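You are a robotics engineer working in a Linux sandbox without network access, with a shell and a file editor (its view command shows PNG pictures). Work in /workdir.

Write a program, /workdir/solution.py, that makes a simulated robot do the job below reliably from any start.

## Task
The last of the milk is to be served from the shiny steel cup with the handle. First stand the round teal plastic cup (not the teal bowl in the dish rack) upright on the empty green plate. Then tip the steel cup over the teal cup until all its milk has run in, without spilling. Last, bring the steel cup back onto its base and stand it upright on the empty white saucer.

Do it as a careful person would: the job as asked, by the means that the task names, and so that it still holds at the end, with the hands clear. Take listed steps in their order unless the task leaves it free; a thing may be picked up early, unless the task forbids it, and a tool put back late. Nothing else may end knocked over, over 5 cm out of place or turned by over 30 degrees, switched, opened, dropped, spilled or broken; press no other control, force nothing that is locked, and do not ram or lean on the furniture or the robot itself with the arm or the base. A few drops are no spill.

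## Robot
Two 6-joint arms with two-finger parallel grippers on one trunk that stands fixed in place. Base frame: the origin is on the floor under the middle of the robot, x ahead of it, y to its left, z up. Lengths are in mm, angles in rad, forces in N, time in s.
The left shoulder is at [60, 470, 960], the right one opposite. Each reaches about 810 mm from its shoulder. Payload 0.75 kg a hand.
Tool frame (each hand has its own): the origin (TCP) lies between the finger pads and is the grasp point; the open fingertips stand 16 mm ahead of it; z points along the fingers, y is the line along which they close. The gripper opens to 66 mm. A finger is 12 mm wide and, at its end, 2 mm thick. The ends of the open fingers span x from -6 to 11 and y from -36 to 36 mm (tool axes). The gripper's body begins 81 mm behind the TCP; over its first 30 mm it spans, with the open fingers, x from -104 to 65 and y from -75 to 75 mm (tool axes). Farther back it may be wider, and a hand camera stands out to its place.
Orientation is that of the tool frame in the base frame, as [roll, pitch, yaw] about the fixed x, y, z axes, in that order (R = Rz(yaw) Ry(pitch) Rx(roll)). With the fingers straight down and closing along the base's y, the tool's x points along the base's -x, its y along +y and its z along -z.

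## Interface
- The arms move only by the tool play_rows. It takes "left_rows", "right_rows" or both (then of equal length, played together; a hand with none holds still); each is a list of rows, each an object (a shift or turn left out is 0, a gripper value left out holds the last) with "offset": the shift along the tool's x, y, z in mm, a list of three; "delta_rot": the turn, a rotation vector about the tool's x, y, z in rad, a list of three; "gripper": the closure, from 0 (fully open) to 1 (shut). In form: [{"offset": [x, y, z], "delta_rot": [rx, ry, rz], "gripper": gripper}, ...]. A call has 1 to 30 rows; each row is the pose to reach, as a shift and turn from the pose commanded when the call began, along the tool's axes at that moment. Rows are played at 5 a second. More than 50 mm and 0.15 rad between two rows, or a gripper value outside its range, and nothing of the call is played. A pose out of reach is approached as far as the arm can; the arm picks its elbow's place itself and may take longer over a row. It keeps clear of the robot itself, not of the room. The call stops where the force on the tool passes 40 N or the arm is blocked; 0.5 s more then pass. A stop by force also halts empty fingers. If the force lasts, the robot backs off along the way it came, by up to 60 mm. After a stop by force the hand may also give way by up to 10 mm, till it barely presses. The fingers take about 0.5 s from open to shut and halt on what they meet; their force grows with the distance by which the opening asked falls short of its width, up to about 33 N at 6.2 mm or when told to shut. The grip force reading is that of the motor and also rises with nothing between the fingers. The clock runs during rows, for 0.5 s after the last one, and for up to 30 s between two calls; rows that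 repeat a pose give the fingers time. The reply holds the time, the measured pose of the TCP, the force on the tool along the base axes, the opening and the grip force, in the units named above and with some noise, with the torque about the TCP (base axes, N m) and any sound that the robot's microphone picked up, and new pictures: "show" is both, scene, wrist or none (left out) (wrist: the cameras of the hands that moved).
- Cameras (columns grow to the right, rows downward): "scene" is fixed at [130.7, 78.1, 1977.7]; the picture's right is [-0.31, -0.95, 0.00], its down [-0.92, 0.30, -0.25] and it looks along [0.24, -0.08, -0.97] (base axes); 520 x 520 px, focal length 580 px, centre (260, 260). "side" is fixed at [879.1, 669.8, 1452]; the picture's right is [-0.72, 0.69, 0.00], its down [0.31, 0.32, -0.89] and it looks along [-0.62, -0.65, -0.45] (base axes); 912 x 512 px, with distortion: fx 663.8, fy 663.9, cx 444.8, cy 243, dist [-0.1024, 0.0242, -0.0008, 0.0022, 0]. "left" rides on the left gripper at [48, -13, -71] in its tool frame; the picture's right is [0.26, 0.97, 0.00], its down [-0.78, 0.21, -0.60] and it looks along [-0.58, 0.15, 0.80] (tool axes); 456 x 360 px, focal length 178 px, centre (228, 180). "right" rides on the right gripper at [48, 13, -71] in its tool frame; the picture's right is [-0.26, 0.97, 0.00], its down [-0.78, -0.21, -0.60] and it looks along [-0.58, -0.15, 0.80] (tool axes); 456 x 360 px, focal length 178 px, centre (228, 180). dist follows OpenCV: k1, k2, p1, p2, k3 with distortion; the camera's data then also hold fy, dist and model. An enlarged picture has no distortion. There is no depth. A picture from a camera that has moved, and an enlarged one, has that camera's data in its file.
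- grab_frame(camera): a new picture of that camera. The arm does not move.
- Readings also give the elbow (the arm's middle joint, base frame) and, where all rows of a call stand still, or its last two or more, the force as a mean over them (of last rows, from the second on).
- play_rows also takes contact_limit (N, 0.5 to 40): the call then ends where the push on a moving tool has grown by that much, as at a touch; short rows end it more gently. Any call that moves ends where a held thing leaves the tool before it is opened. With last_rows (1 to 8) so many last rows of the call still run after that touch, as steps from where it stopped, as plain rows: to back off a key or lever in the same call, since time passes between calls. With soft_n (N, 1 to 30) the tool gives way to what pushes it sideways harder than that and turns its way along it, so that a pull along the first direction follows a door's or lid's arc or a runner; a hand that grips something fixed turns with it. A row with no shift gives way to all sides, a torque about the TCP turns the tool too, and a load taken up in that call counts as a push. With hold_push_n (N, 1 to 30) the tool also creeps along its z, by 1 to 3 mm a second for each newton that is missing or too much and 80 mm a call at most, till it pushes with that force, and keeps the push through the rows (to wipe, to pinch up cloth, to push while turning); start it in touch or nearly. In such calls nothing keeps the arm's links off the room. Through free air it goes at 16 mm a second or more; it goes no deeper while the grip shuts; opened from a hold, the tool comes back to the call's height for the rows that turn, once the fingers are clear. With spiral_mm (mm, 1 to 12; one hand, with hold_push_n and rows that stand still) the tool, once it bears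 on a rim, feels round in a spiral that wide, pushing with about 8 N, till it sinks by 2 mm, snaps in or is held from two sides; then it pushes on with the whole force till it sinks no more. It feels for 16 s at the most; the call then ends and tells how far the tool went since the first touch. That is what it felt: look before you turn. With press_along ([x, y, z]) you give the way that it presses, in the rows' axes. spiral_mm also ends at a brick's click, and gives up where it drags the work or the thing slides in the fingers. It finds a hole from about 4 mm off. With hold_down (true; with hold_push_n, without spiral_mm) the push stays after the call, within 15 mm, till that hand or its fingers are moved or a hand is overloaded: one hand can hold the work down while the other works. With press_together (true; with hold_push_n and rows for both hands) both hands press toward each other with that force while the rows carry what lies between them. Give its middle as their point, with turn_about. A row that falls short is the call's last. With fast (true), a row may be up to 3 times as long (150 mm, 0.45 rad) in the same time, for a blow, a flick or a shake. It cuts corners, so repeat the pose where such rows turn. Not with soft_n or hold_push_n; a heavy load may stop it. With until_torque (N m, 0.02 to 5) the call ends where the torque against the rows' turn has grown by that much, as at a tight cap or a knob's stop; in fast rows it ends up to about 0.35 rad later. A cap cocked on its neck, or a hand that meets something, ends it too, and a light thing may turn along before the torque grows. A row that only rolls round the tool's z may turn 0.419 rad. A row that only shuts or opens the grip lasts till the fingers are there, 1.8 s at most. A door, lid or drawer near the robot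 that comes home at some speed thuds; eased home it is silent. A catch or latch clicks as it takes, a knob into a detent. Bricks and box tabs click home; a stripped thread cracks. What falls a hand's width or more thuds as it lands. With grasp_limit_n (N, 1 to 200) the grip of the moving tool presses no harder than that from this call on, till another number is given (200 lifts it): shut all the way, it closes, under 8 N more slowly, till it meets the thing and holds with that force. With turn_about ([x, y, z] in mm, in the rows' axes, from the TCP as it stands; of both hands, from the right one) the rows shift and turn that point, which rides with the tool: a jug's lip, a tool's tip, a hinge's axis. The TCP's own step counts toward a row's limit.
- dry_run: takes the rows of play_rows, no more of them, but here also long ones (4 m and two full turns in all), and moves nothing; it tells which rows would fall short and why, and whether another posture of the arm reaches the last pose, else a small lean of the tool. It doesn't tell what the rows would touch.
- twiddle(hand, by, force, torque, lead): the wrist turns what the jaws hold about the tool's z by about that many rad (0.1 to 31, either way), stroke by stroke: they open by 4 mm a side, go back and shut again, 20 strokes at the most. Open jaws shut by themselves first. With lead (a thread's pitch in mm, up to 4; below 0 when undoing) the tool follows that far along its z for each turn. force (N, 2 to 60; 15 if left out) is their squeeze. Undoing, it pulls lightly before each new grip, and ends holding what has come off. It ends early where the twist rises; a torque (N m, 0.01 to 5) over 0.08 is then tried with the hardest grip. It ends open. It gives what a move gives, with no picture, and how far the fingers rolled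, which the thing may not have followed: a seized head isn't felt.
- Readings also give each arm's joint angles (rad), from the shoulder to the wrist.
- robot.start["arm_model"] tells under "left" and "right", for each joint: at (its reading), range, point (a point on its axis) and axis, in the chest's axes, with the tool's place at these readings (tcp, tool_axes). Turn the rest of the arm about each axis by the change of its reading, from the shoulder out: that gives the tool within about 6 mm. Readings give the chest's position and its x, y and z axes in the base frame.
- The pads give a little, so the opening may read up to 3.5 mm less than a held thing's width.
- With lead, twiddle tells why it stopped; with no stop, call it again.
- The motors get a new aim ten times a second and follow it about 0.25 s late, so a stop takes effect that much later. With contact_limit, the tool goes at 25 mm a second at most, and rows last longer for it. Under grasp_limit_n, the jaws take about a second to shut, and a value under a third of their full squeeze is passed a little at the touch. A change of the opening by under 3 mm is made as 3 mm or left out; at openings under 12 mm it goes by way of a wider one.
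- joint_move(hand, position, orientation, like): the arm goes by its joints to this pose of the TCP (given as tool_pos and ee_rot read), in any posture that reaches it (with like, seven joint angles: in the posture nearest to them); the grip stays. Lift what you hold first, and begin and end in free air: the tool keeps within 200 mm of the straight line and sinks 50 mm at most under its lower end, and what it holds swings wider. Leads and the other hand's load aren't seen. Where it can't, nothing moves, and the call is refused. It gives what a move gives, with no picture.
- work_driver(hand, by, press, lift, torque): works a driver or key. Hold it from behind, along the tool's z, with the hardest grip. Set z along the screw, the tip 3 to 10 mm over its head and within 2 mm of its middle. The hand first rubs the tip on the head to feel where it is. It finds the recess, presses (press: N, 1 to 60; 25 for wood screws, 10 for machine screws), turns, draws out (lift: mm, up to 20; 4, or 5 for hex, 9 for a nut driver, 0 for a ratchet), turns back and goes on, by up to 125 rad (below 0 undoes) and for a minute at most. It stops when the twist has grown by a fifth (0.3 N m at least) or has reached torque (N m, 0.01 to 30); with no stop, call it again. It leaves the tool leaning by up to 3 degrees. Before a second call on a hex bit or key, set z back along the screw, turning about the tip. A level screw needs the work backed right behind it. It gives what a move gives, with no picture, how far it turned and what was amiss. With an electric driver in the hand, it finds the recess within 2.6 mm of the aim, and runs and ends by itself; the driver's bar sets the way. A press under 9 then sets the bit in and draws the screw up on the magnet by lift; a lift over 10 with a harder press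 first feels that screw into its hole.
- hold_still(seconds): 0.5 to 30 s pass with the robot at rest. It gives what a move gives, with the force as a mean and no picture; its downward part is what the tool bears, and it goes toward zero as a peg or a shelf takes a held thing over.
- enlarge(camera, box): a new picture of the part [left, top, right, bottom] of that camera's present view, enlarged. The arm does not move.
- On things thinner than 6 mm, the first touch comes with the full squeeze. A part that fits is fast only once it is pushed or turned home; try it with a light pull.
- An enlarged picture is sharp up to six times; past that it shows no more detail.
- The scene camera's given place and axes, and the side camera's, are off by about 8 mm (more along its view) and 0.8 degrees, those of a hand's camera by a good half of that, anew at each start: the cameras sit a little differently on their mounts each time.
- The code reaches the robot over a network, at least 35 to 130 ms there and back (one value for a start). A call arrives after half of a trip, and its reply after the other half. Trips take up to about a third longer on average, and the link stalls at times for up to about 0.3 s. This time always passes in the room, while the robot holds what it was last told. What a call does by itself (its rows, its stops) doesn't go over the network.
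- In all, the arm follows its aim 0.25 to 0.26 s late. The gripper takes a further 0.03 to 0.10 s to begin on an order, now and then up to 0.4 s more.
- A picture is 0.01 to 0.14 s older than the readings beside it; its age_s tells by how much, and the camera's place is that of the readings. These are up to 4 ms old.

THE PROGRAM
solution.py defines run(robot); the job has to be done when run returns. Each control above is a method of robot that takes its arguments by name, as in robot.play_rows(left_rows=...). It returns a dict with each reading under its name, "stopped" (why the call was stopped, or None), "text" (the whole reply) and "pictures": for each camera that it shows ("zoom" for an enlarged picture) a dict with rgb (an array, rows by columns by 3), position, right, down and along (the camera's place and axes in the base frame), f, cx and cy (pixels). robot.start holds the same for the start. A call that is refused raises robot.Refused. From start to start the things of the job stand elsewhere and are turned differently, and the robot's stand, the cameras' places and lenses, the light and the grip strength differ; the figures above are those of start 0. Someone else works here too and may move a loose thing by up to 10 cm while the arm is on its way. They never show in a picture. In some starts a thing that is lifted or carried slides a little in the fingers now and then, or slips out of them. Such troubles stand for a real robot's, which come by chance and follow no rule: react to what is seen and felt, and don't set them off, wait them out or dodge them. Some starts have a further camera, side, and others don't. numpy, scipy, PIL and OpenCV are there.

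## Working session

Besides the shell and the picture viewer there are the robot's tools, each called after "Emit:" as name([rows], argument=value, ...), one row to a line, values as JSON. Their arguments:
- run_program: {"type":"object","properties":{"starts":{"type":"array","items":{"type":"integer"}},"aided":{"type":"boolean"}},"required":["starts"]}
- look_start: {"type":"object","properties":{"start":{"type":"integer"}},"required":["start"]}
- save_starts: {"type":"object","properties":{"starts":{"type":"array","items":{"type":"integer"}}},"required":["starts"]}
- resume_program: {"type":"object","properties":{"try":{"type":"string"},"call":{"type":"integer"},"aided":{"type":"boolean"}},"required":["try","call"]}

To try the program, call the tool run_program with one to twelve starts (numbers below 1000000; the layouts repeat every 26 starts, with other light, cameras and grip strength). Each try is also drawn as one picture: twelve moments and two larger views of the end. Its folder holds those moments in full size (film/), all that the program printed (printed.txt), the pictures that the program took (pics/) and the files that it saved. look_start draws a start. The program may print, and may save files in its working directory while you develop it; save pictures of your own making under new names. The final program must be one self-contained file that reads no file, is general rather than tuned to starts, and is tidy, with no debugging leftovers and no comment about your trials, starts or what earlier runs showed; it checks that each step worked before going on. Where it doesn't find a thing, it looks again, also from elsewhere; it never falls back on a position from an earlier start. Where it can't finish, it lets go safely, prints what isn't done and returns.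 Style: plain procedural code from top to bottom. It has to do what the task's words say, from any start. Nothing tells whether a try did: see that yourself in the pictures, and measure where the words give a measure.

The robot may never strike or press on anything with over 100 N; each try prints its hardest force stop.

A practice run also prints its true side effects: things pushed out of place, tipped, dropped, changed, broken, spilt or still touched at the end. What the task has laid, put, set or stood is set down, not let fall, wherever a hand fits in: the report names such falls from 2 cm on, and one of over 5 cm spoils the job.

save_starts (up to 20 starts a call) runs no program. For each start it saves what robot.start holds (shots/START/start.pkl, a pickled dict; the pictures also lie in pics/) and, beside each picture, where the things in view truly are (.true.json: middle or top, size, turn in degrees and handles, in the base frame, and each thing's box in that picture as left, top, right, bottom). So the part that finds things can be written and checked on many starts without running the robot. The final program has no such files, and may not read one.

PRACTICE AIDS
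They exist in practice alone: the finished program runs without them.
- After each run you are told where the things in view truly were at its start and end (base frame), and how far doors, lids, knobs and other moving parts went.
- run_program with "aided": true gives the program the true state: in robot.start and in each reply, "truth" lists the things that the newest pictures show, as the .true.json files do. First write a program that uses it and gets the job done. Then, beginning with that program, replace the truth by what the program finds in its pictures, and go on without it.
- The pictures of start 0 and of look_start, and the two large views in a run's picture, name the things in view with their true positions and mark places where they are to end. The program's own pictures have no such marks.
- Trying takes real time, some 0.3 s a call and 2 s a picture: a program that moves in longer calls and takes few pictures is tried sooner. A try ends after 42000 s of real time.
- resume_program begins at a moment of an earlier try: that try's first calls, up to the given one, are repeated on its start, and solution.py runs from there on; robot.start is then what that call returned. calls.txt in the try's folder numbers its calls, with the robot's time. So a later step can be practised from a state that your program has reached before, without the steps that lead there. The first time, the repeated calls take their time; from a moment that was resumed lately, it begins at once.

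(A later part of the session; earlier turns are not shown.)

```bash
cd /workdir; cat dev/p1.py
```

```text
"""Serves the last of the milk.

The teal cup is carried by its rim to the green plate. The steel cup (the "pot") is turned by its rim till its
handle is at hand, taken with one finger through the handle, emptied slowly and stood on the saucer.
Things are found by fitting their outlines to pictures, and the free hand's camera guides the working hand.
Poses are 4 x 4 matrices in mm and rad. A grasp is the tool's pose in the axes of the thing that it holds.
"""
import cv2
import numpy as np
from scipy.spatial.transform import Rotation

X, Y, UP = np.eye(3)
OTHER = {"left": "right", "right": "left"}
SIDE = {"left": 1, "right": -1}

# The arms: waist, shoulder, elbow, forearm roll, wrist pitch, wrist roll. The wrist is never let come straight.
SHOULDER = {"left": np.array([60.0, 470.0, 960.0]), "right": np.array([60.0, -470.0, 960.0])}
UPPER_ARM, FOREARM, HAND, CRANK = 305.94, 300.0, 200.0, 0.1974
LOWEST = np.array([-1.65, -1.1, 0.52, -2.85, 0.2, -2.9])
HIGHEST = np.array([1.65, 1.15, 2.55, 2.85, 2.05, 2.9])
# Under the pot's weight the elbow stays bent this far: nearer to full stretch, friction reads as a collision.
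BENT = 0.97
# Balls (x, y, z, radius; tool axes) that enclose the gripper behind its fingers, and one finger's corners.
GRIPPER = np.array([[0, y, -98, 26] for y in (-52, -26, 0, 26, 52)]
                   + [[-82, 0, -112, 32], [-45, 0, -118, 22], [48, 13, -80, 17], [48, -13, -80, 17],
                      [0, 0, -140, 36], [0, 0, -172, 34], [0, 0, -200, 40]], float)
FINGER = np.array([[8, 0, 16], [-3, 0, 16], [8, 2, 16], [-3, 2, 16], [19, 6, -43], [19, 25, -43],
                   [-28, 25, -56], [-28, 7, -56], [26, 7, -56], [26, 27, -56]], float)

# The things. outline: (radius, height) of the wall; rings: (radius, height, sign of the edge); paint: the mix of
# red, green and blue in which the thing stands out; sign: 0 where it may be lighter or darker than what is round it.
COUNTER = 900.0
WELL, LIFT = 10.0, 32.0
WORK_AREA = np.array([[270.0, -500.0], [780.0, 450.0]])
SHAPES = {
    "cup": {"outline": [(23.5, 0), (43.5, 24), (48.8, 51)], "rings": [(46.0, 51, 1)], "oval": 1.026,
            "paint": (-0.7, 0, 0.6), "sign": 1, "sure": 0.4, "size": 58},
    "plate": {"outline": [(60, 9), (90, 21), (89.5, 23)], "rings": [(80.3, 22, 1), (84.4, 23, -1)], "oval": 1.0,
              "paint": (-0.5, 1, -0.5), "sign": 1, "sure": 0.4, "size": 92},
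    "saucer": {"outline": [(45, 9), (70, 21), (69.5, 23)], "rings": [(65.2, 22.5, -1), (63.0, 22, 1)], "oval": 1.0,
               "paint": (0.5, 0.5, 0), "sign": 1, "sure": 0.3, "size": 72},
    "pot": {"outline": [(37, 0), (42, 39), (30, 85)], "rings": [(30, 85, 0), (28.3, 85, -1)], "oval": 1.0,
            "paint": (0.33, 0.34, 0.33), "sign": 0, "sure": 0.4, "size": 88},
}
HANDLE = np.array([[31, 0, 78], [73.8, 0, 71.7], [69.2, 0, 34.5], [39, 0, 22.5]])
HANDLE_RADIUS = 3.8
NAMES = {"cup": "teal cup", "plate": "green plate", "saucer": "white saucer", "pot": "steel cup"}

# Pouring. Stages: the pot's tilt (degrees), its gap over the cup's rim, and the rows that it takes to get there.
LIP, LIP_AHEAD = np.array([-29.0, 0, 85]), 6.0
POUR = [(0, 38, 0), (42, 24, 18), (56, 12, 10), (66, 8, 7), (86, 7, 12), (102, 7, 10), (126, 8, 14)]

state = {}
world = {}


class Trouble(Exception):
    """A step did not work out."""


# ---------------------------------------------------------------- poses

def unit(v):
    return v / np.linalg.norm(v)


def shift(v):
    T = np.eye(4)
    T[:3, 3] = v
    return T


def turn(v):
    T = np.eye(4)
    T[:3, :3] = cv2.Rodrigues(np.asarray(v, float))[0]
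    return T


def turn_about(point, v):
    return shift(point) @ turn(v) @ shift(-point)


def frame(origin, z, y):
    T = shift(origin)
    z = unit(z)
    y = unit(y - z * (y @ z))
    T[:3, :3] = np.column_stack([np.cross(y, z), y, z])
    return T


def inv(T):
    return np.linalg.inv(T)


def at(T, points):
    return points @ T[:3, :3].T + T[:3, 3]


def rotation(T):
    return Rotation.from_matrix(T[:3, :3]).as_rotvec()


def bearing(v):
    return np.arctan2(v[1], v[0])


def compass(angle):
    return np.array([np.cos(angle), np.sin(angle), 0.0])


def lean(T):
    """The turn that tips the vertical onto the pose's z."""
    axis = np.cross(UP, T[:3, 2])
    return axis * np.arccos(np.clip(T[2, 2], -1, 1)) / max(np.linalg.norm(axis), 1e-9)


def tilt_of(T):
    return np.degrees(np.linalg.norm(lean(T)))


def standing(T):
    """The pose without its turn about its own axis."""
    return shift(T[:3, 3]) @ turn(lean(T))


def yaw(T):
    return bearing((turn(-lean(T)) @ T)[:3, 0])


def upright(origin, angle=0.0):
    return shift(origin) @ turn(angle * UP)


def raised(T, height):
    return shift(height * UP) @ T


def apart(A, B):
    """The distance between two things' feet, along the counter."""
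    return np.linalg.norm(A[:2, 3] - B[:2, 3])


def steps(A, B, length, angle):
    """How many steps of that length and angle lead from one pose to the other."""
    far = np.linalg.norm(B[:3, 3] - A[:3, 3]) / length
    return max(1, int(np.ceil(max(far, np.linalg.norm(rotation(inv(A) @ B)) / angle))))


def between(A, B, length, angle):
    n, spin = steps(A, B, length, angle), rotation(inv(A) @ B)
    return [shift((B[:3, 3] - A[:3, 3]) * k / n) @ A @ turn(spin * k / n) for k in range(1, n + 1)]


def pointing(heading, pitch):
    """The tool's axes with the fingers along that heading, pitched down, and the hand's camera under them."""
    return turn(heading * UP) @ turn((pitch + np.pi / 2) * Y)


# ---------------------------------------------------------------- the arms' geometry

def forward(hand, q):
    slope = q[1] + q[2] - np.pi / 2
    elbow = UPPER_ARM * np.array([np.sin(q[1] + CRANK), 0, np.cos(q[1] + CRANK)])
    wrist = upright(SHOULDER[hand], q[0]) @ shift(elbow) @ turn(slope * Y) @ shift(FOREARM * X)
    return wrist @ turn(q[3] * X) @ turn(q[4] * Y) @ turn(q[5] * X) @ shift(HAND * X) @ turn(np.pi / 2 * Y)


def inverse(hand, tool):
    wrist = tool[:3, 3] - HAND * tool[:3, 2] - SHOULDER[hand]
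    d = np.clip(np.linalg.norm(wrist), 50, UPPER_ARM + FOREARM - 0.01)
    waist, rise = bearing(wrist), np.arctan2(wrist[2], np.hypot(wrist[0], wrist[1]))
    shoulder = np.pi / 2 - rise - CRANK - np.arccos((UPPER_ARM ** 2 + d * d - FOREARM ** 2) / (2 * UPPER_ARM * d))
    slope = np.arccos((FOREARM ** 2 + d * d - UPPER_ARM ** 2) / (2 * FOREARM * d)) - rise
    M = turn(-slope * Y) @ turn(-waist * UP) @ tool @ turn(-np.pi / 2 * Y)
    return np.array([waist, shoulder, slope + np.pi / 2 - shoulder, np.arctan2(M[1, 0], -M[2, 0]),
                     np.arccos(np.clip(M[0, 0], -1, 1)), np.arctan2(M[0, 1], M[0, 2])])


def slack(q):
    return np.minimum(q - LOWEST, HIGHEST - q)


def balls(hand, tool, opening=24.0):
    """Middles and radii of balls that enclose the fingers, the gripper and the forearm."""
    q = inverse(hand, tool)
    fingers = [[0, s * (opening / 2 + r / 2), z, r] for s in (-1, 1) for z, r in ((8, 9), (-15, 14), (-45, 24))]
    near = np.vstack([fingers, GRIPPER])
    wrist = tool[:3, 3] - HAND * tool[:3, 2]
    elbow = SHOULDER[hand] + UPPER_ARM * (np.sin(q[1] + CRANK) * compass(q[0]) + np.cos(q[1] + CRANK) * UP)
    arm = wrist + np.linspace(0.2, 1, 5)[:, None] * (elbow - wrist)
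    return np.vstack([at(tool, near[:, :3]), arm]), np.r_[near[:, 3], np.full(5, 36.0)]


def circle(radius, height, oval=1.0, n=72):
    a = np.arange(n) * 2 * np.pi / n
    return np.stack([radius * oval * np.cos(a), radius / oval * np.sin(a), np.full(n, float(height))], 1)


def skin(kind, n=72):
    return np.vstack([circle(r, z, SHAPES[kind]["oval"], n) for r, z in SHAPES[kind]["outline"]])


def room(points, radii, skip=()):
    """How far balls stay from the things on the counter, whose places are known only roughly."""
    posts = [(T[:3, 3], SHAPES[kind]["outline"][1][0] + 12, T[2, 3] + SHAPES[kind]["outline"][-1][1])
             for kind, T in world.items() if kind not in skip]
    if "pot" in world and "handle" not in skip:
        posts += [(at(world["pot"], r * X), 9, world["pot"][2, 3] + 83) for r in (40, 55, 70)]
    least = np.inf
    for middle, radius, top in posts:
        out, over = np.linalg.norm(points[:, :2] - middle[:2], axis=1) - radius, points[:, 2] - top
        gap = np.hypot(np.maximum(out, 0), np.maximum(over, 0)) + np.minimum(np.maximum(out, over), 0)
        least = min(least, np.min(gap - radii))
    return least


def clearance(hand, tool, skip=(), opening=24.0):
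    """How far the arm stays from the counter, the things on it and the other arm."""
    points, radii = balls(hand, tool, opening)
    others, other_radii = balls(OTHER[hand], tool_pose(OTHER[hand]), 66.0)
    arms = np.min(np.linalg.norm(points[:, None] - others, axis=2) - radii[:, None] - other_radii) - 25
    return min(room(points, radii, skip), np.min(points[:, 2] - radii) - COUNTER, arms)


def cost(hand, tools, skip=(), opening=24.0):
    """How awkward these poses are: 0 with room to spare at every joint and all round, infinite where one can't be."""
    qs = np.array([inverse(hand, tool) for tool in tools])
    if slack(qs).min() < 0 or np.abs(np.diff(qs, axis=0)).max(initial=0) > 2.0:
        return np.inf
    free = min(clearance(hand, tool, skip, opening) for tool in tools)
    if free < 5:
        return np.inf
    return np.sum(np.maximum(1 - slack(qs).min(0) / 0.25, 0) ** 2) + max(1 - free / 25, 0) ** 2


def cheapest(options, limit=np.inf):
    """Of (cost, choice) pairs, the one with the least cost; (infinity, None) if none stays under the limit."""
    return min((o for o in options if o[0] < limit), key=lambda o: o[0], default=(np.inf, None))


# ---------------------------------------------------------------- moving

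def tool_pose(hand):
    reading = state["reading"]
    T = shift(reading[hand + "_tool_pos"])
    T[:3, :3] = Rotation.from_euler("xyz", reading[hand + "_ee_rot"]).as_matrix()
    return T


def opening_of(hand):
    return state["reading"][hand + "_opening"]


def play(hand, rows, **options):
    reply = state["reading"] = state["robot"].play_rows(**{hand + "_rows": rows}, **options)
    if reply["stopped"]:
        state["drift"][hand] = np.array([0.0, 1, 0, 0, 0, 0])
        raise Trouble(f"the {hand} arm was stopped: {reply['stopped']}")


def order_for(hand, q):
    """What to ask for so that the joints come to q: each trails by its friction, the shoulder more when reaching."""
    reach = np.linalg.norm(forward(hand, q)[:2, 3] - SHOULDER[hand][:2])
    trail = np.radians([0.12, 0.2 + 0.0013 * reach, 0.36, 0.15, 0.18, 0.18])
    return forward(hand, q + trail * (state["drift"][hand] - [0, 1, 0, 0, 0, 0]))


def follow(hand, path):
    """Moves through a list of joint angles, five a second; each call starts anew from where the arm has got to."""
    path = list(path)
    while path:
        q = inverse(hand, tool_pose(hand))
        first = last = order_for(hand, q)
        rows = []
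        while path and len(rows) < 25:
            state["drift"][hand] = np.clip(state["drift"][hand] + (path[0] - q) / 0.002, -1, 1)
            q = path.pop(0)
            for last in between(last, order_for(hand, q), 45, 0.14):
                move = inv(first) @ last
                rows.append({"offset": move[:3, 3].tolist(), "delta_rot": rotation(move).tolist()})
        play(hand, rows[:30])


def trace(hand, tools):
    path = np.array([inverse(hand, tool) for tool in [tool_pose(hand)] + tools])
    if slack(path[1:]).min() < min(-0.12, slack(path[0]).min() - 0.03) or np.abs(np.diff(path, axis=0)).max() > 1.0:
        raise Trouble(f"the {hand} arm does not reach")
    follow(hand, path[1:])


def line(hand, tool, length=15.0, angle=0.08):
    trace(hand, between(tool_pose(hand), tool, length, angle))


def settle(hand, tool, within=2.5):
    for _ in range(4):
        if steps(tool_pose(hand), tool, within, 0.02) == 1:
            return
        line(hand, tool, 5.0)


def travel(hand, tool):
    """Takes the empty hand through free air by its joints, over the top if the direct way is not clear."""
    start, goal = inverse(hand, tool_pose(hand)), inverse(hand, tool)
    ends = min(clearance(hand, T, opening=66.0) for T in (tool_pose(hand), tool))
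    options = []
    for lift in (0.0, 0.12, 0.25, 0.4):
        up = np.array([0, -lift, 0, 0, 0, 0])
        path = [start]
        for q in (start + up, goal + up, goal):
            n = int(np.ceil(np.max(np.abs(q - path[-1]) / [0.06, 0.06, 0.07, 0.14, 0.12, 0.14])))
            path += list(np.linspace(path[-1], q, n + 1)[1:])
        free = min(clearance(hand, forward(hand, q), opening=66.0) for q in path)
        options.append((lift + max(min(40, ends - 3) - free, 0), path[1:]))
    follow(hand, cheapest(options)[1])


def park(hand):
    """Takes the hand aside, out of the scene camera's way."""
    tool = shift([300, SIDE[hand] * 470, 1160]) @ pointing(0, 1.2)
    if steps(tool_pose(hand), tool, 60, 0.5) > 1:
        travel(hand, tool)


def open_to(hand, opening, **options):
    play(hand, [{"gripper": 1 - opening / 66}] * 2, **options)
```

```bash
cd /workdir; cat dev/p2.py
```

```text
# ---------------------------------------------------------------- pictures

def project(picture, points):
    d = points - picture["position"]
    depth = np.maximum(d @ picture["along"], 1.0)
    return np.stack([picture["cx"] + picture["f"] * (d @ picture["right"]) / depth,
                     picture["cy"] + picture["f"] * (d @ picture["down"]) / depth], -1)


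def pixels_per_mm(picture, point):
    return picture["f"] / max((point - picture["position"]) @ picture["along"], 1.0)


def moved_camera(picture, T):
    axes = {name: T[:3, :3] @ picture[name] for name in ("right", "down", "along")}
    return dict(picture, position=at(T, np.asarray(picture["position"])), **axes)


def lens(camera):
    """The camera's data as it stands now."""
    return state["lens"][camera] if camera == "scene" else moved_camera(state["lens"][camera], tool_pose(camera))


def middle(kind, T):
    return at(T, SHAPES[kind]["outline"][-1][1] / 2 * UP)


def blot(picture, points):
    hull = cv2.convexHull(np.clip(project(picture, points), -9999, 9999).astype(np.int32))
    cv2.fillConvexPoly(picture["mask"], hull, 0)
    cv2.polylines(picture["mask"], [hull], True, 0, int(picture["f"] / 45) % 30 + 1)


def snap(camera, around, radius=None):
    """A picture, enlarged to that radius round a point if one is given. Its mask is 0 where the robot is in the way."""
    view = lens(camera)
    if radius is None:
        picture = state["robot"].grab_frame(camera=camera)["pictures"][camera]
    else:
        size = np.array(view["rgb"].shape[1::-1])
        uv = project(view, around + radius * np.vstack([circle(np.cos(a), np.sin(a), n=8) for a in (-1.2, -0.6, 0, 0.6, 1.2)]))
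        low, high = np.clip(uv.min(0), 0, size).astype(int), np.clip(uv.max(0), 0, size).astype(int)
        if np.min(high - low) < 20:
            return None
        picture = state["robot"].enlarge(camera=camera, box=low.tolist() + high.tolist())["pictures"]["zoom"]
    picture = dict(picture, position=view["position"], mask=np.ones(picture["rgb"].shape[:2], np.float32))
    for hand in SIDE:
        if hand == camera:
            for s in (-1, 1):
                blot(picture, at(tool_pose(hand), (FINGER + opening_of(hand) / 2 * Y) * [1, s, 1]))
            continue
        for point, r in zip(*balls(hand, tool_pose(hand), opening_of(hand))):
            if 60 < (point - view["position"]) @ view["along"] < (around - view["position"]) @ view["along"] + 20:
                centre = np.clip(project(picture, point), -9999, 9999).astype(int).tolist()
                size = (r + 18 * (camera == "scene")) * pixels_per_mm(picture, point)
                cv2.circle(picture["mask"], centre, int(size), 0, -1)
    return picture


def sample(image, uv):
    grid = uv.reshape(-1, uv.shape[-2], 2).astype(np.float32)
    values = cv2.remap(image, grid[..., 0], grid[..., 1], cv2.INTER_LINEAR, borderMode=cv2.BORDER_CONSTANT)
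    return values.reshape(uv.shape[:-1] + image.shape[2:])


def visible(picture, uv):
    inside = np.all((uv > 3) & (uv < np.array(picture["mask"].shape[::-1]) - 4), axis=-1)
    return inside & (sample(picture["mask"], uv) > 0.5)


def tint(kind, picture, blur):
    if (kind, blur) not in picture:
        mix = np.log(picture["rgb"].astype(np.float32) + 20) @ np.float32(SHAPES[kind]["paint"])
        picture[kind, blur] = cv2.GaussianBlur(mix, (0, 0), blur)
    return picture[kind, blur]


def slopes(kind, picture, scale):
    """The directions in which the picture's tint rises, as vectors of length 1 where an edge is clear."""
    blur = max(0.7, 2 ** (round(2 * np.log2(0.8 * scale)) / 2))
    if (kind, blur, "slopes") not in picture:
        image = tint(kind, picture, blur)
        g = np.dstack([cv2.Sobel(image, cv2.CV_32F, 1, 0), cv2.Sobel(image, cv2.CV_32F, 0, 1)]) * np.float32(blur / 8)
        g /= np.sqrt((g * g).sum(2, keepdims=True) + np.float32(0.012 ** 2))
        picture[kind, blur, "slopes"] = g * picture["mask"][..., None]
    return picture[kind, blur, "slopes"]


# ---------------------------------------------------------------- fitting a thing's edges to a picture

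def pieces(line_3d, line_2d, n, sign):
    s = np.r_[0, np.cumsum(np.linalg.norm(np.diff(line_2d, axis=0), axis=1))]
    points = np.stack([np.interp(np.linspace(0, s[-1], n + 1), s, line_3d[:, i]) for i in range(3)], 1)
    return np.column_stack([points[:-1], points[1:], np.full(n, sign)])


def body_edges(kind, T, picture):
    """A thing's outline and rings as the camera sees them: rows of start, end (in its own axes) and sign."""
    shape, body = SHAPES[kind], skin(kind)
    uv = project(picture, at(T, body))
    order = cv2.convexHull(uv.astype(np.float32), returnPoints=False).ravel()
    order = np.r_[order, order[0]]
    edges = [pieces(body[order], uv[order], 120, shape["sign"])]
    for radius, height, sign in shape["rings"]:
        if unit(at(inv(T), picture["position"]) - height * UP)[2] > 0.12:
            ring = circle(radius, height, shape["oval"])[np.r_[0, 71:-1:-1]]
            edges.append(pieces(ring, project(picture, at(T, ring)), 60, sign))
    return np.vstack(edges)


def handle_edges(T, picture):
    eye, edges = at(inv(T), picture["position"]), []
    radii, heights = np.array(SHAPES["pot"]["outline"]).T
    for a, b in zip(HANDLE[:-1], HANDLE[1:]):
        side = HANDLE_RADIUS * unit(np.cross(b - a, a - eye))
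        n = int(np.linalg.norm(np.cross(b - a, unit(a - eye))) / 3) + 1
        for s in (side, -side):
            points = a + s + np.linspace(0.1, 0.9, n + 1)[:, None] * (b - a)
            ray = points[:-1, None] + np.arange(3, 140, 4)[:, None] * unit(eye - a)
            inside = np.hypot(ray[..., 0], ray[..., 1]) < np.interp(ray[..., 2], heights, radii, left=0, right=0)
            edges.append(np.column_stack([points[:-1], points[1:], np.zeros(n)])[~inside.any(1)])
    return np.vstack(edges)


def all_edges(kind, T, picture, handle):
    edges = body_edges(kind, T, picture)
    return np.vstack([edges, handle_edges(T, picture)]) if kind == "pot" and handle else edges


def laid_out(edges, T, picture):
    """The edges' middles in the room, and their runs and outward normals in the picture."""
    a, b = at(T, edges[:, :3]), at(T, edges[:, 3:6])
    run = project(picture, b) - project(picture, a)
    return (a + b) / 2, run, run[:, ::-1] * [1, -1] / np.maximum(np.linalg.norm(run, axis=1), 1e-6)[:, None]


def agreement(kind, edges, T, picture, shifts=np.zeros((1, 3))):
    """For each shift of the thing and each edge, how well the picture has an edge there: -1 to 1."""
    points, _, normal = laid_out(edges, T, picture)
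    g = sample(slopes(kind, picture, pixels_per_mm(picture, T[:3, 3])), project(picture, shifts[:, None] + points))
    inward = -g[..., 0] * normal[:, 0] - g[..., 1] * normal[:, 1]
    across = g[..., 0] * normal[:, 1] - g[..., 1] * normal[:, 0]
    return np.where(edges[:, 6] == 0, inward ** 2 - across ** 2, edges[:, 6] * inward * np.abs(inward))


def quality(kind, T, picture, handle):
    edges = all_edges(kind, T, picture, handle)
    seen = visible(picture, project(picture, laid_out(edges, T, picture)[0]))
    return agreement(kind, edges, T, picture).sum() / max(seen.sum(), 0.55 * len(edges))


def coloured(kind, T, picture):
    """Whether the picture has the thing's colour just inside its outline."""
    uv = project(picture, at(T, body_edges(kind, T, picture)[:120, :3]))
    uv = uv.mean(0) + (0.92 if kind == "cup" else 0.75) * (uv - uv.mean(0))
    r, g, b = sample(picture["rgb"], uv)[visible(picture, uv)].T + 10.0
    grey = np.maximum(np.maximum(r, g), b) < 1.4 * np.minimum(np.minimum(r, g), b)
    right = {"cup": (g > 1.35 * r) & (b > 1.35 * r) & (b > 0.85 * g), "plate": (g > 1.15 * r) & (g > 1.15 * b),
             "saucer": grey & (g > 140), "pot": grey}[kind]
    return len(right) > 25 and right.mean() > 0.55


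def likely(kind, T, picture, shifts, count, handle):
    """The few shifts of a pose that fit the picture best, as (score, pose)."""
    score = agreement(kind, all_edges(kind, T, picture, handle)[::2], T, picture, shifts).mean(1)
    found = []
    for _ in range(count):
        i = np.argmax(score)
        found.append((score[i], shift(shifts[i]) @ T))
        score[np.linalg.norm(shifts - shifts[i], axis=1) < 9] = -1
    return found


def edge_offsets(kind, picture, uv, run, normal, sign, reach):
    """How far along its normal the picture's edge lies from each piece, and how strong it is."""
    s = np.arange(-np.ceil(reach) - 1, np.ceil(reach) + 1.1, 0.5)
    across = uv[:, None] + s[:, None] * normal[:, None]
    profile = sum(sample(tint(kind, picture, 0.7), across + k * run[:, None]) for k in (-0.33, 0, 0.33)) / 3
    usable = visible(picture, across[:, [0, -1]]).all(1)[:, None]
    fall = cv2.blur((profile[:, :-2] - profile[:, 2:]) * usable, (1, 5)) * usable
    g = np.where(sign[:, None] == 0, np.abs(fall), np.maximum(fall * sign[:, None], 0))
    peak = g[:, 1:-1] * ((g[:, 1:-1] >= g[:, :-2]) & (g[:, 1:-1] > g[:, 2:]))
    i, k = np.arange(len(uv)), np.argmax(peak * np.exp(-(s[2:-2] / reach) ** 2), 1)
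    left, centre, right = g[i, k], g[i, k + 1], g[i, k + 2]
    return s[k + 2] + 0.25 * np.clip((right - left) / np.maximum(2 * centre - left - right, 1e-6), -1, 1), peak[i, k]


def refine(kind, start, picture, handle, depth, tilt, spin):
    """Draws a pose onto the picture's edges; depth (mm), tilt and spin (rad) say how far it may be off in these."""
    pivot = middle(kind, start)
    scale, ray = pixels_per_mm(picture, pivot), unit(pivot - picture["position"])
    prior = np.zeros((6, 6))
    prior[:3, :3] = np.eye(3) / 30 ** 2 + np.outer(ray, ray) / depth ** 2
    prior[3:, 3:] = start[:3, :3] @ np.diag(1 / np.array([tilt, tilt, spin]) ** 2) @ start[:3, :3].T
    x, T = np.zeros(6), start
    for reach in np.maximum(scale * np.array([4, 3, 2, 1.5, 1.2, 1.2]), 1.5):
        edges = all_edges(kind, T, picture, handle)
        points, run, normal = laid_out(edges, T, picture)
        uv = project(picture, points)
        offset, strength = edge_offsets(kind, picture, uv, run, normal, edges[:, 6], reach)
        nudges = [axis + 0 * points for axis in np.eye(3)] + [np.cross(axis, points - pivot - x[:3]) for axis in np.eye(3)]
        J = np.column_stack([((project(picture, points + 0.001 * d) - uv) * normal).sum(1) / 0.001 for d in nudges])
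        dx = np.zeros(6)
        for _ in range(4):
            w = strength / (strength + 0.04) / (1 + ((offset - J @ dx) / (0.35 * reach)) ** 2) ** 2 / max(scale, 1) ** 2
            dx = np.linalg.solve(J.T @ (w[:, None] * J) + prior, J.T @ (w * offset) - prior @ x)
        x += dx
        T = shift(x[:3]) @ turn_about(pivot, x[3:]) @ start
    return T


def with_handle(T, picture):
    """The pot's pose turned about its axis till the handle fits, or None if no handle stands out."""
    angles, score = np.radians(np.arange(0, 360, 3.0)), []
    for angle in angles:
        turned = T @ turn(angle * UP)
        edges = handle_edges(turned, picture)
        score.append(agreement("pot", edges, turned, picture).sum() / np.sqrt(len(edges) + 20) if len(edges) else 0)
    best = np.argmax(score)
    rival = np.max(np.array(score)[np.cos(angles - angles[best]) < np.cos(0.5)])
    return T @ turn(angles[best] * UP) if score[best] > max(1.3, 1.2 * rival) else None


def fit(kind, guess, picture, reach, turned, tilt):
    """The best pose within reach of a guess and its quality. turned: the guess's turn about its axis can be trusted."""
    pivot = middle(kind, guess)
    ray = unit(pivot - picture["position"])
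    grid = np.arange(-reach, reach + 0.1, max(1.6, reach / 25, 1.1 / pixels_per_mm(picture, pivot)))
    depths = np.linspace(-0.7, 0.7, 5 if reach > 25 else 3) * min(reach, 40) if reach > 12 else [0]
    shifts = np.stack(np.meshgrid(grid, grid, depths), -1).reshape(-1, 3) @ frame(pivot, ray, picture["down"])[:3, :3].T
    starts = [T for _, T in likely(kind, guess, picture, shifts, 4, turned)]
    if kind == "cup" and not turned:
        starts = [T @ turn(angle * UP) for T in starts[:2] for angle in (0, 1.05, 2.1)]
    poses = [refine(kind, T, picture, turned, min(reach, 20) ** 2 / 20, tilt, tilt / 3 if turned else 0.2) for T in starts]
    score, T = max(((quality(kind, T, picture, turned), T) for T in poses), key=lambda p: p[0])
    if kind == "pot" and not turned and score > 0.5 * SHAPES[kind]["sure"]:
        handled = with_handle(T, picture)
        if handled is None:
            return 0.0, T
        T = refine(kind, handled, picture, True, 10, tilt, 0.1)
        score = quality(kind, T, picture, True)
    return score * coloured(kind, T, picture), T


def portrait(camera, kind, T, margin, behind):
    """An enlarged picture of a thing. behind: None, or the kind and pose of another thing that hides part of it."""
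    picture = snap(camera, middle(kind, T), SHAPES[kind]["size"] + margin)
    if picture is not None and behind is not None:
        blot(picture, at(behind[1], skin(behind[0], 24)))
    return picture


def sight(camera, kind, guess, reach, turned=False, tilt=0.06, behind=None):
    """The pose of a thing near a guess as this camera sees it, or None."""
    picture = portrait(camera, kind, guess, reach, behind)
    score, T = (0, None) if picture is None else fit(kind, guess, picture, reach, turned, tilt)
    return T if score > SHAPES[kind]["sure"] * (0.8 if turned else 1) else None


def still_there(camera, kind, T, behind):
    picture = portrait(camera, kind, T, 6, behind)
    return picture is not None and fit(kind, T, picture, 4, True, 0.02)[0] > 0.6 * SHAPES[kind]["sure"]


def search(camera, kind, low, high):
    """Looks for an upright thing anywhere between two corners on the counter; its pose or None."""
    picture = snap(camera, np.r_[(low + high) / 2, COUNTER])
    tile, heights = (160, [0]) if camera == "scene" else (70, [-22, 0, 22])
    found = []
    for x in np.arange(low[0] + tile / 2, high[0] + tile / 2, tile):
        for y in np.arange(low[1] + tile / 2, high[1] + tile / 2, tile):
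            T = upright([x, y, COUNTER])
            scale = pixels_per_mm(picture, T[:3, 3])
            if scale < 2 and visible(picture, project(picture, at(T, circle(0.6 * tile, 30, n=8)))).any():
                grid = np.arange(-tile / 2, tile / 2, max(2.0, 1.1 / scale))
                found += likely(kind, T, picture, np.stack(np.meshgrid(grid, grid, heights), -1).reshape(-1, 3), 3, False)
    tried = []
    for score, T in sorted(found, key=lambda f: -f[0])[:25]:
        if len(tried) < 4 and score > 0.12 and coloured(kind, T, picture) and all(apart(T, t) > 30 for t in tried):
            tried.append(T)
            T = sight(camera, kind, T, 20, tilt=0.03 if camera == "scene" else 0.06)
            if T is not None:
                return T
    return None


def search_round(hand, kind, spot, reach):
    return search(hand, kind, np.maximum(spot - reach, WORK_AREA[0]), np.minimum(spot + reach, WORK_AREA[1]))


def calibrate(hand):
    """Finds where the hand's camera truly sits, from its fingertips, seen against two different backgrounds."""
    shots = []
    for tool in (shift([380, SIDE[hand] * 350, 1110]) @ pointing(-0.4 * SIDE[hand], 1.45), None):
        park(hand) if tool is None else travel(hand, tool)
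        shots.append(state["robot"].enlarge(camera=hand, box=[114, 90, 342, 270])["pictures"]["zoom"])
    view = moved_camera(shots[1], inv(tool_pose(hand)))
    bright = cv2.GaussianBlur(np.maximum(shots[0]["rgb"], shots[1]["rgb"]).max(2).astype(np.float32), (0, 0), 0.7)
    rows, columns = np.indices(bright.shape)
    A, b, half = np.zeros((3, 3)), np.zeros(3), opening_of(hand) / 2
    for s in (-1, 1):
        tip, beyond = project(view, np.array([[11, s * (half + 1), 16], [12, s * (half + 0.5), 16]]))
        near = np.hypot(columns - tip[0], rows - tip[1]) < 0.22 * view["f"]
        dark, light = np.percentile(bright[near], [4, 70])
        blob = ((bright < dark + 0.35 * (light - dark)) & near).astype(np.uint8)
        count, labels, stats, _ = cv2.connectedComponentsWithStats(cv2.morphologyEx(blob, cv2.MORPH_OPEN, np.ones((3, 3))))
        if count < 2:
            return
        finger = np.argwhere(labels == 1 + np.argmax(stats[1:, 4]))[:, ::-1]
        out = finger @ unit(beyond - tip)
        u, v = (finger[out > out.max() - 1].mean(0) - [view["cx"], view["cy"]]) / view["f"]
        ray = unit(view["along"] + u * view["right"] + v * view["down"])
        across = np.eye(3) - np.outer(ray, ray)
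        A, b = A + across, b + across @ [7.7, s * (half + 0.45), 16.2]
    position = np.linalg.solve(A, b)
    if np.linalg.norm(position - view["position"]) < 15:
        state["lens"][hand]["position"] = position


# ---------------------------------------------------------------- knowing where things are

def note(kind, T):
    """Remembers a thing as standing upright where it was seen, on the counter or in a dish."""
    dishes = [dish for dish in ("plate", "saucer") if kind in ("cup", "pot") and dish in world]
    height = COUNTER + WELL * any(apart(T, world[dish]) < 60 for dish in dishes)
    world[kind] = upright([T[0, 3], T[1, 3], height], yaw(T))


def looking(hand, heading, pitch, point, distance):
    """The tool pose from which its camera sees a point at that distance, between the fingers."""
    ray = distance * unit(np.array([-0.21, 0.13 * SIDE[hand], 0.97]))
    return shift(point) @ pointing(heading, pitch) @ shift(-ray - state["lens"][hand]["position"])


def overlook(hands, point, distance):
    """Brings the camera of one of these hands steeply over a point, and tells which."""
    options = []
    for hand in hands:
        for pitch in np.arange(0.5, 1.25, 0.1):
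            tool = looking(hand, bearing(point - SHOULDER[hand]), pitch, point, distance)
            far = np.linalg.norm(point - SHOULDER[hand]) / 500
            options.append((cost(hand, [tool], opening=66.0) - 2 * pitch + far, (hand, tool)))
    choice = cheapest(options)[1]
    if choice is None:
        raise Trouble("no hand's camera can be brought over the place")
    travel(*choice)
    return choice[0]


def find(kind):
    """Looks for a thing where it last was, then all over the scene picture, then with the hands' cameras."""
    doubted = state["missed"].count(kind) % 3 == 2
    T = sight("scene", kind, world[kind], 25, tilt=0.03) if kind in world and not doubted else None
    if T is None and not doubted:
        T = search("scene", kind, *WORK_AREA)
    if T is not None:
        ray = middle(kind, T) - lens("scene")["position"]
        T = shift(ray * (COUNTER + WELL / 2 - T[2, 3]) / ray[2]) @ T
    spots = [world[kind][:2, 3]] if kind in world else []
    for spot in spots + [(600, 100), (600, -200), (380, 220), (380, -220), (700, 150), (700, -300)]:
        if T is None:
            hand = overlook(SIDE, np.r_[spot, COUNTER + 30], 310)
            T = search_round(hand, kind, np.array(spot), 210)
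            park(hand)
    if T is None:
        raise Trouble(f"the {NAMES[kind]} is not to be seen standing on the counter")
    note(kind, T)


def stands_on(kind, dish):
    return kind in world and dish in world and apart(world[kind], world[dish]) < {"cup": 30, "pot": 18}[kind]


def milk_in_cup():
    """Whether the teal cup is white inside, as far as the scene camera sees into it."""
    picture = portrait("scene", "cup", world["cup"], 10, None)
    uv = project(picture, at(world["cup"], np.vstack([circle(r, 20) for r in (6, 12, 18)])))
    red, green, _ = sample(picture["rgb"], uv)[visible(picture, uv)].T
    return np.sum(red > 0.75 * green) >= len(red) / 3
```

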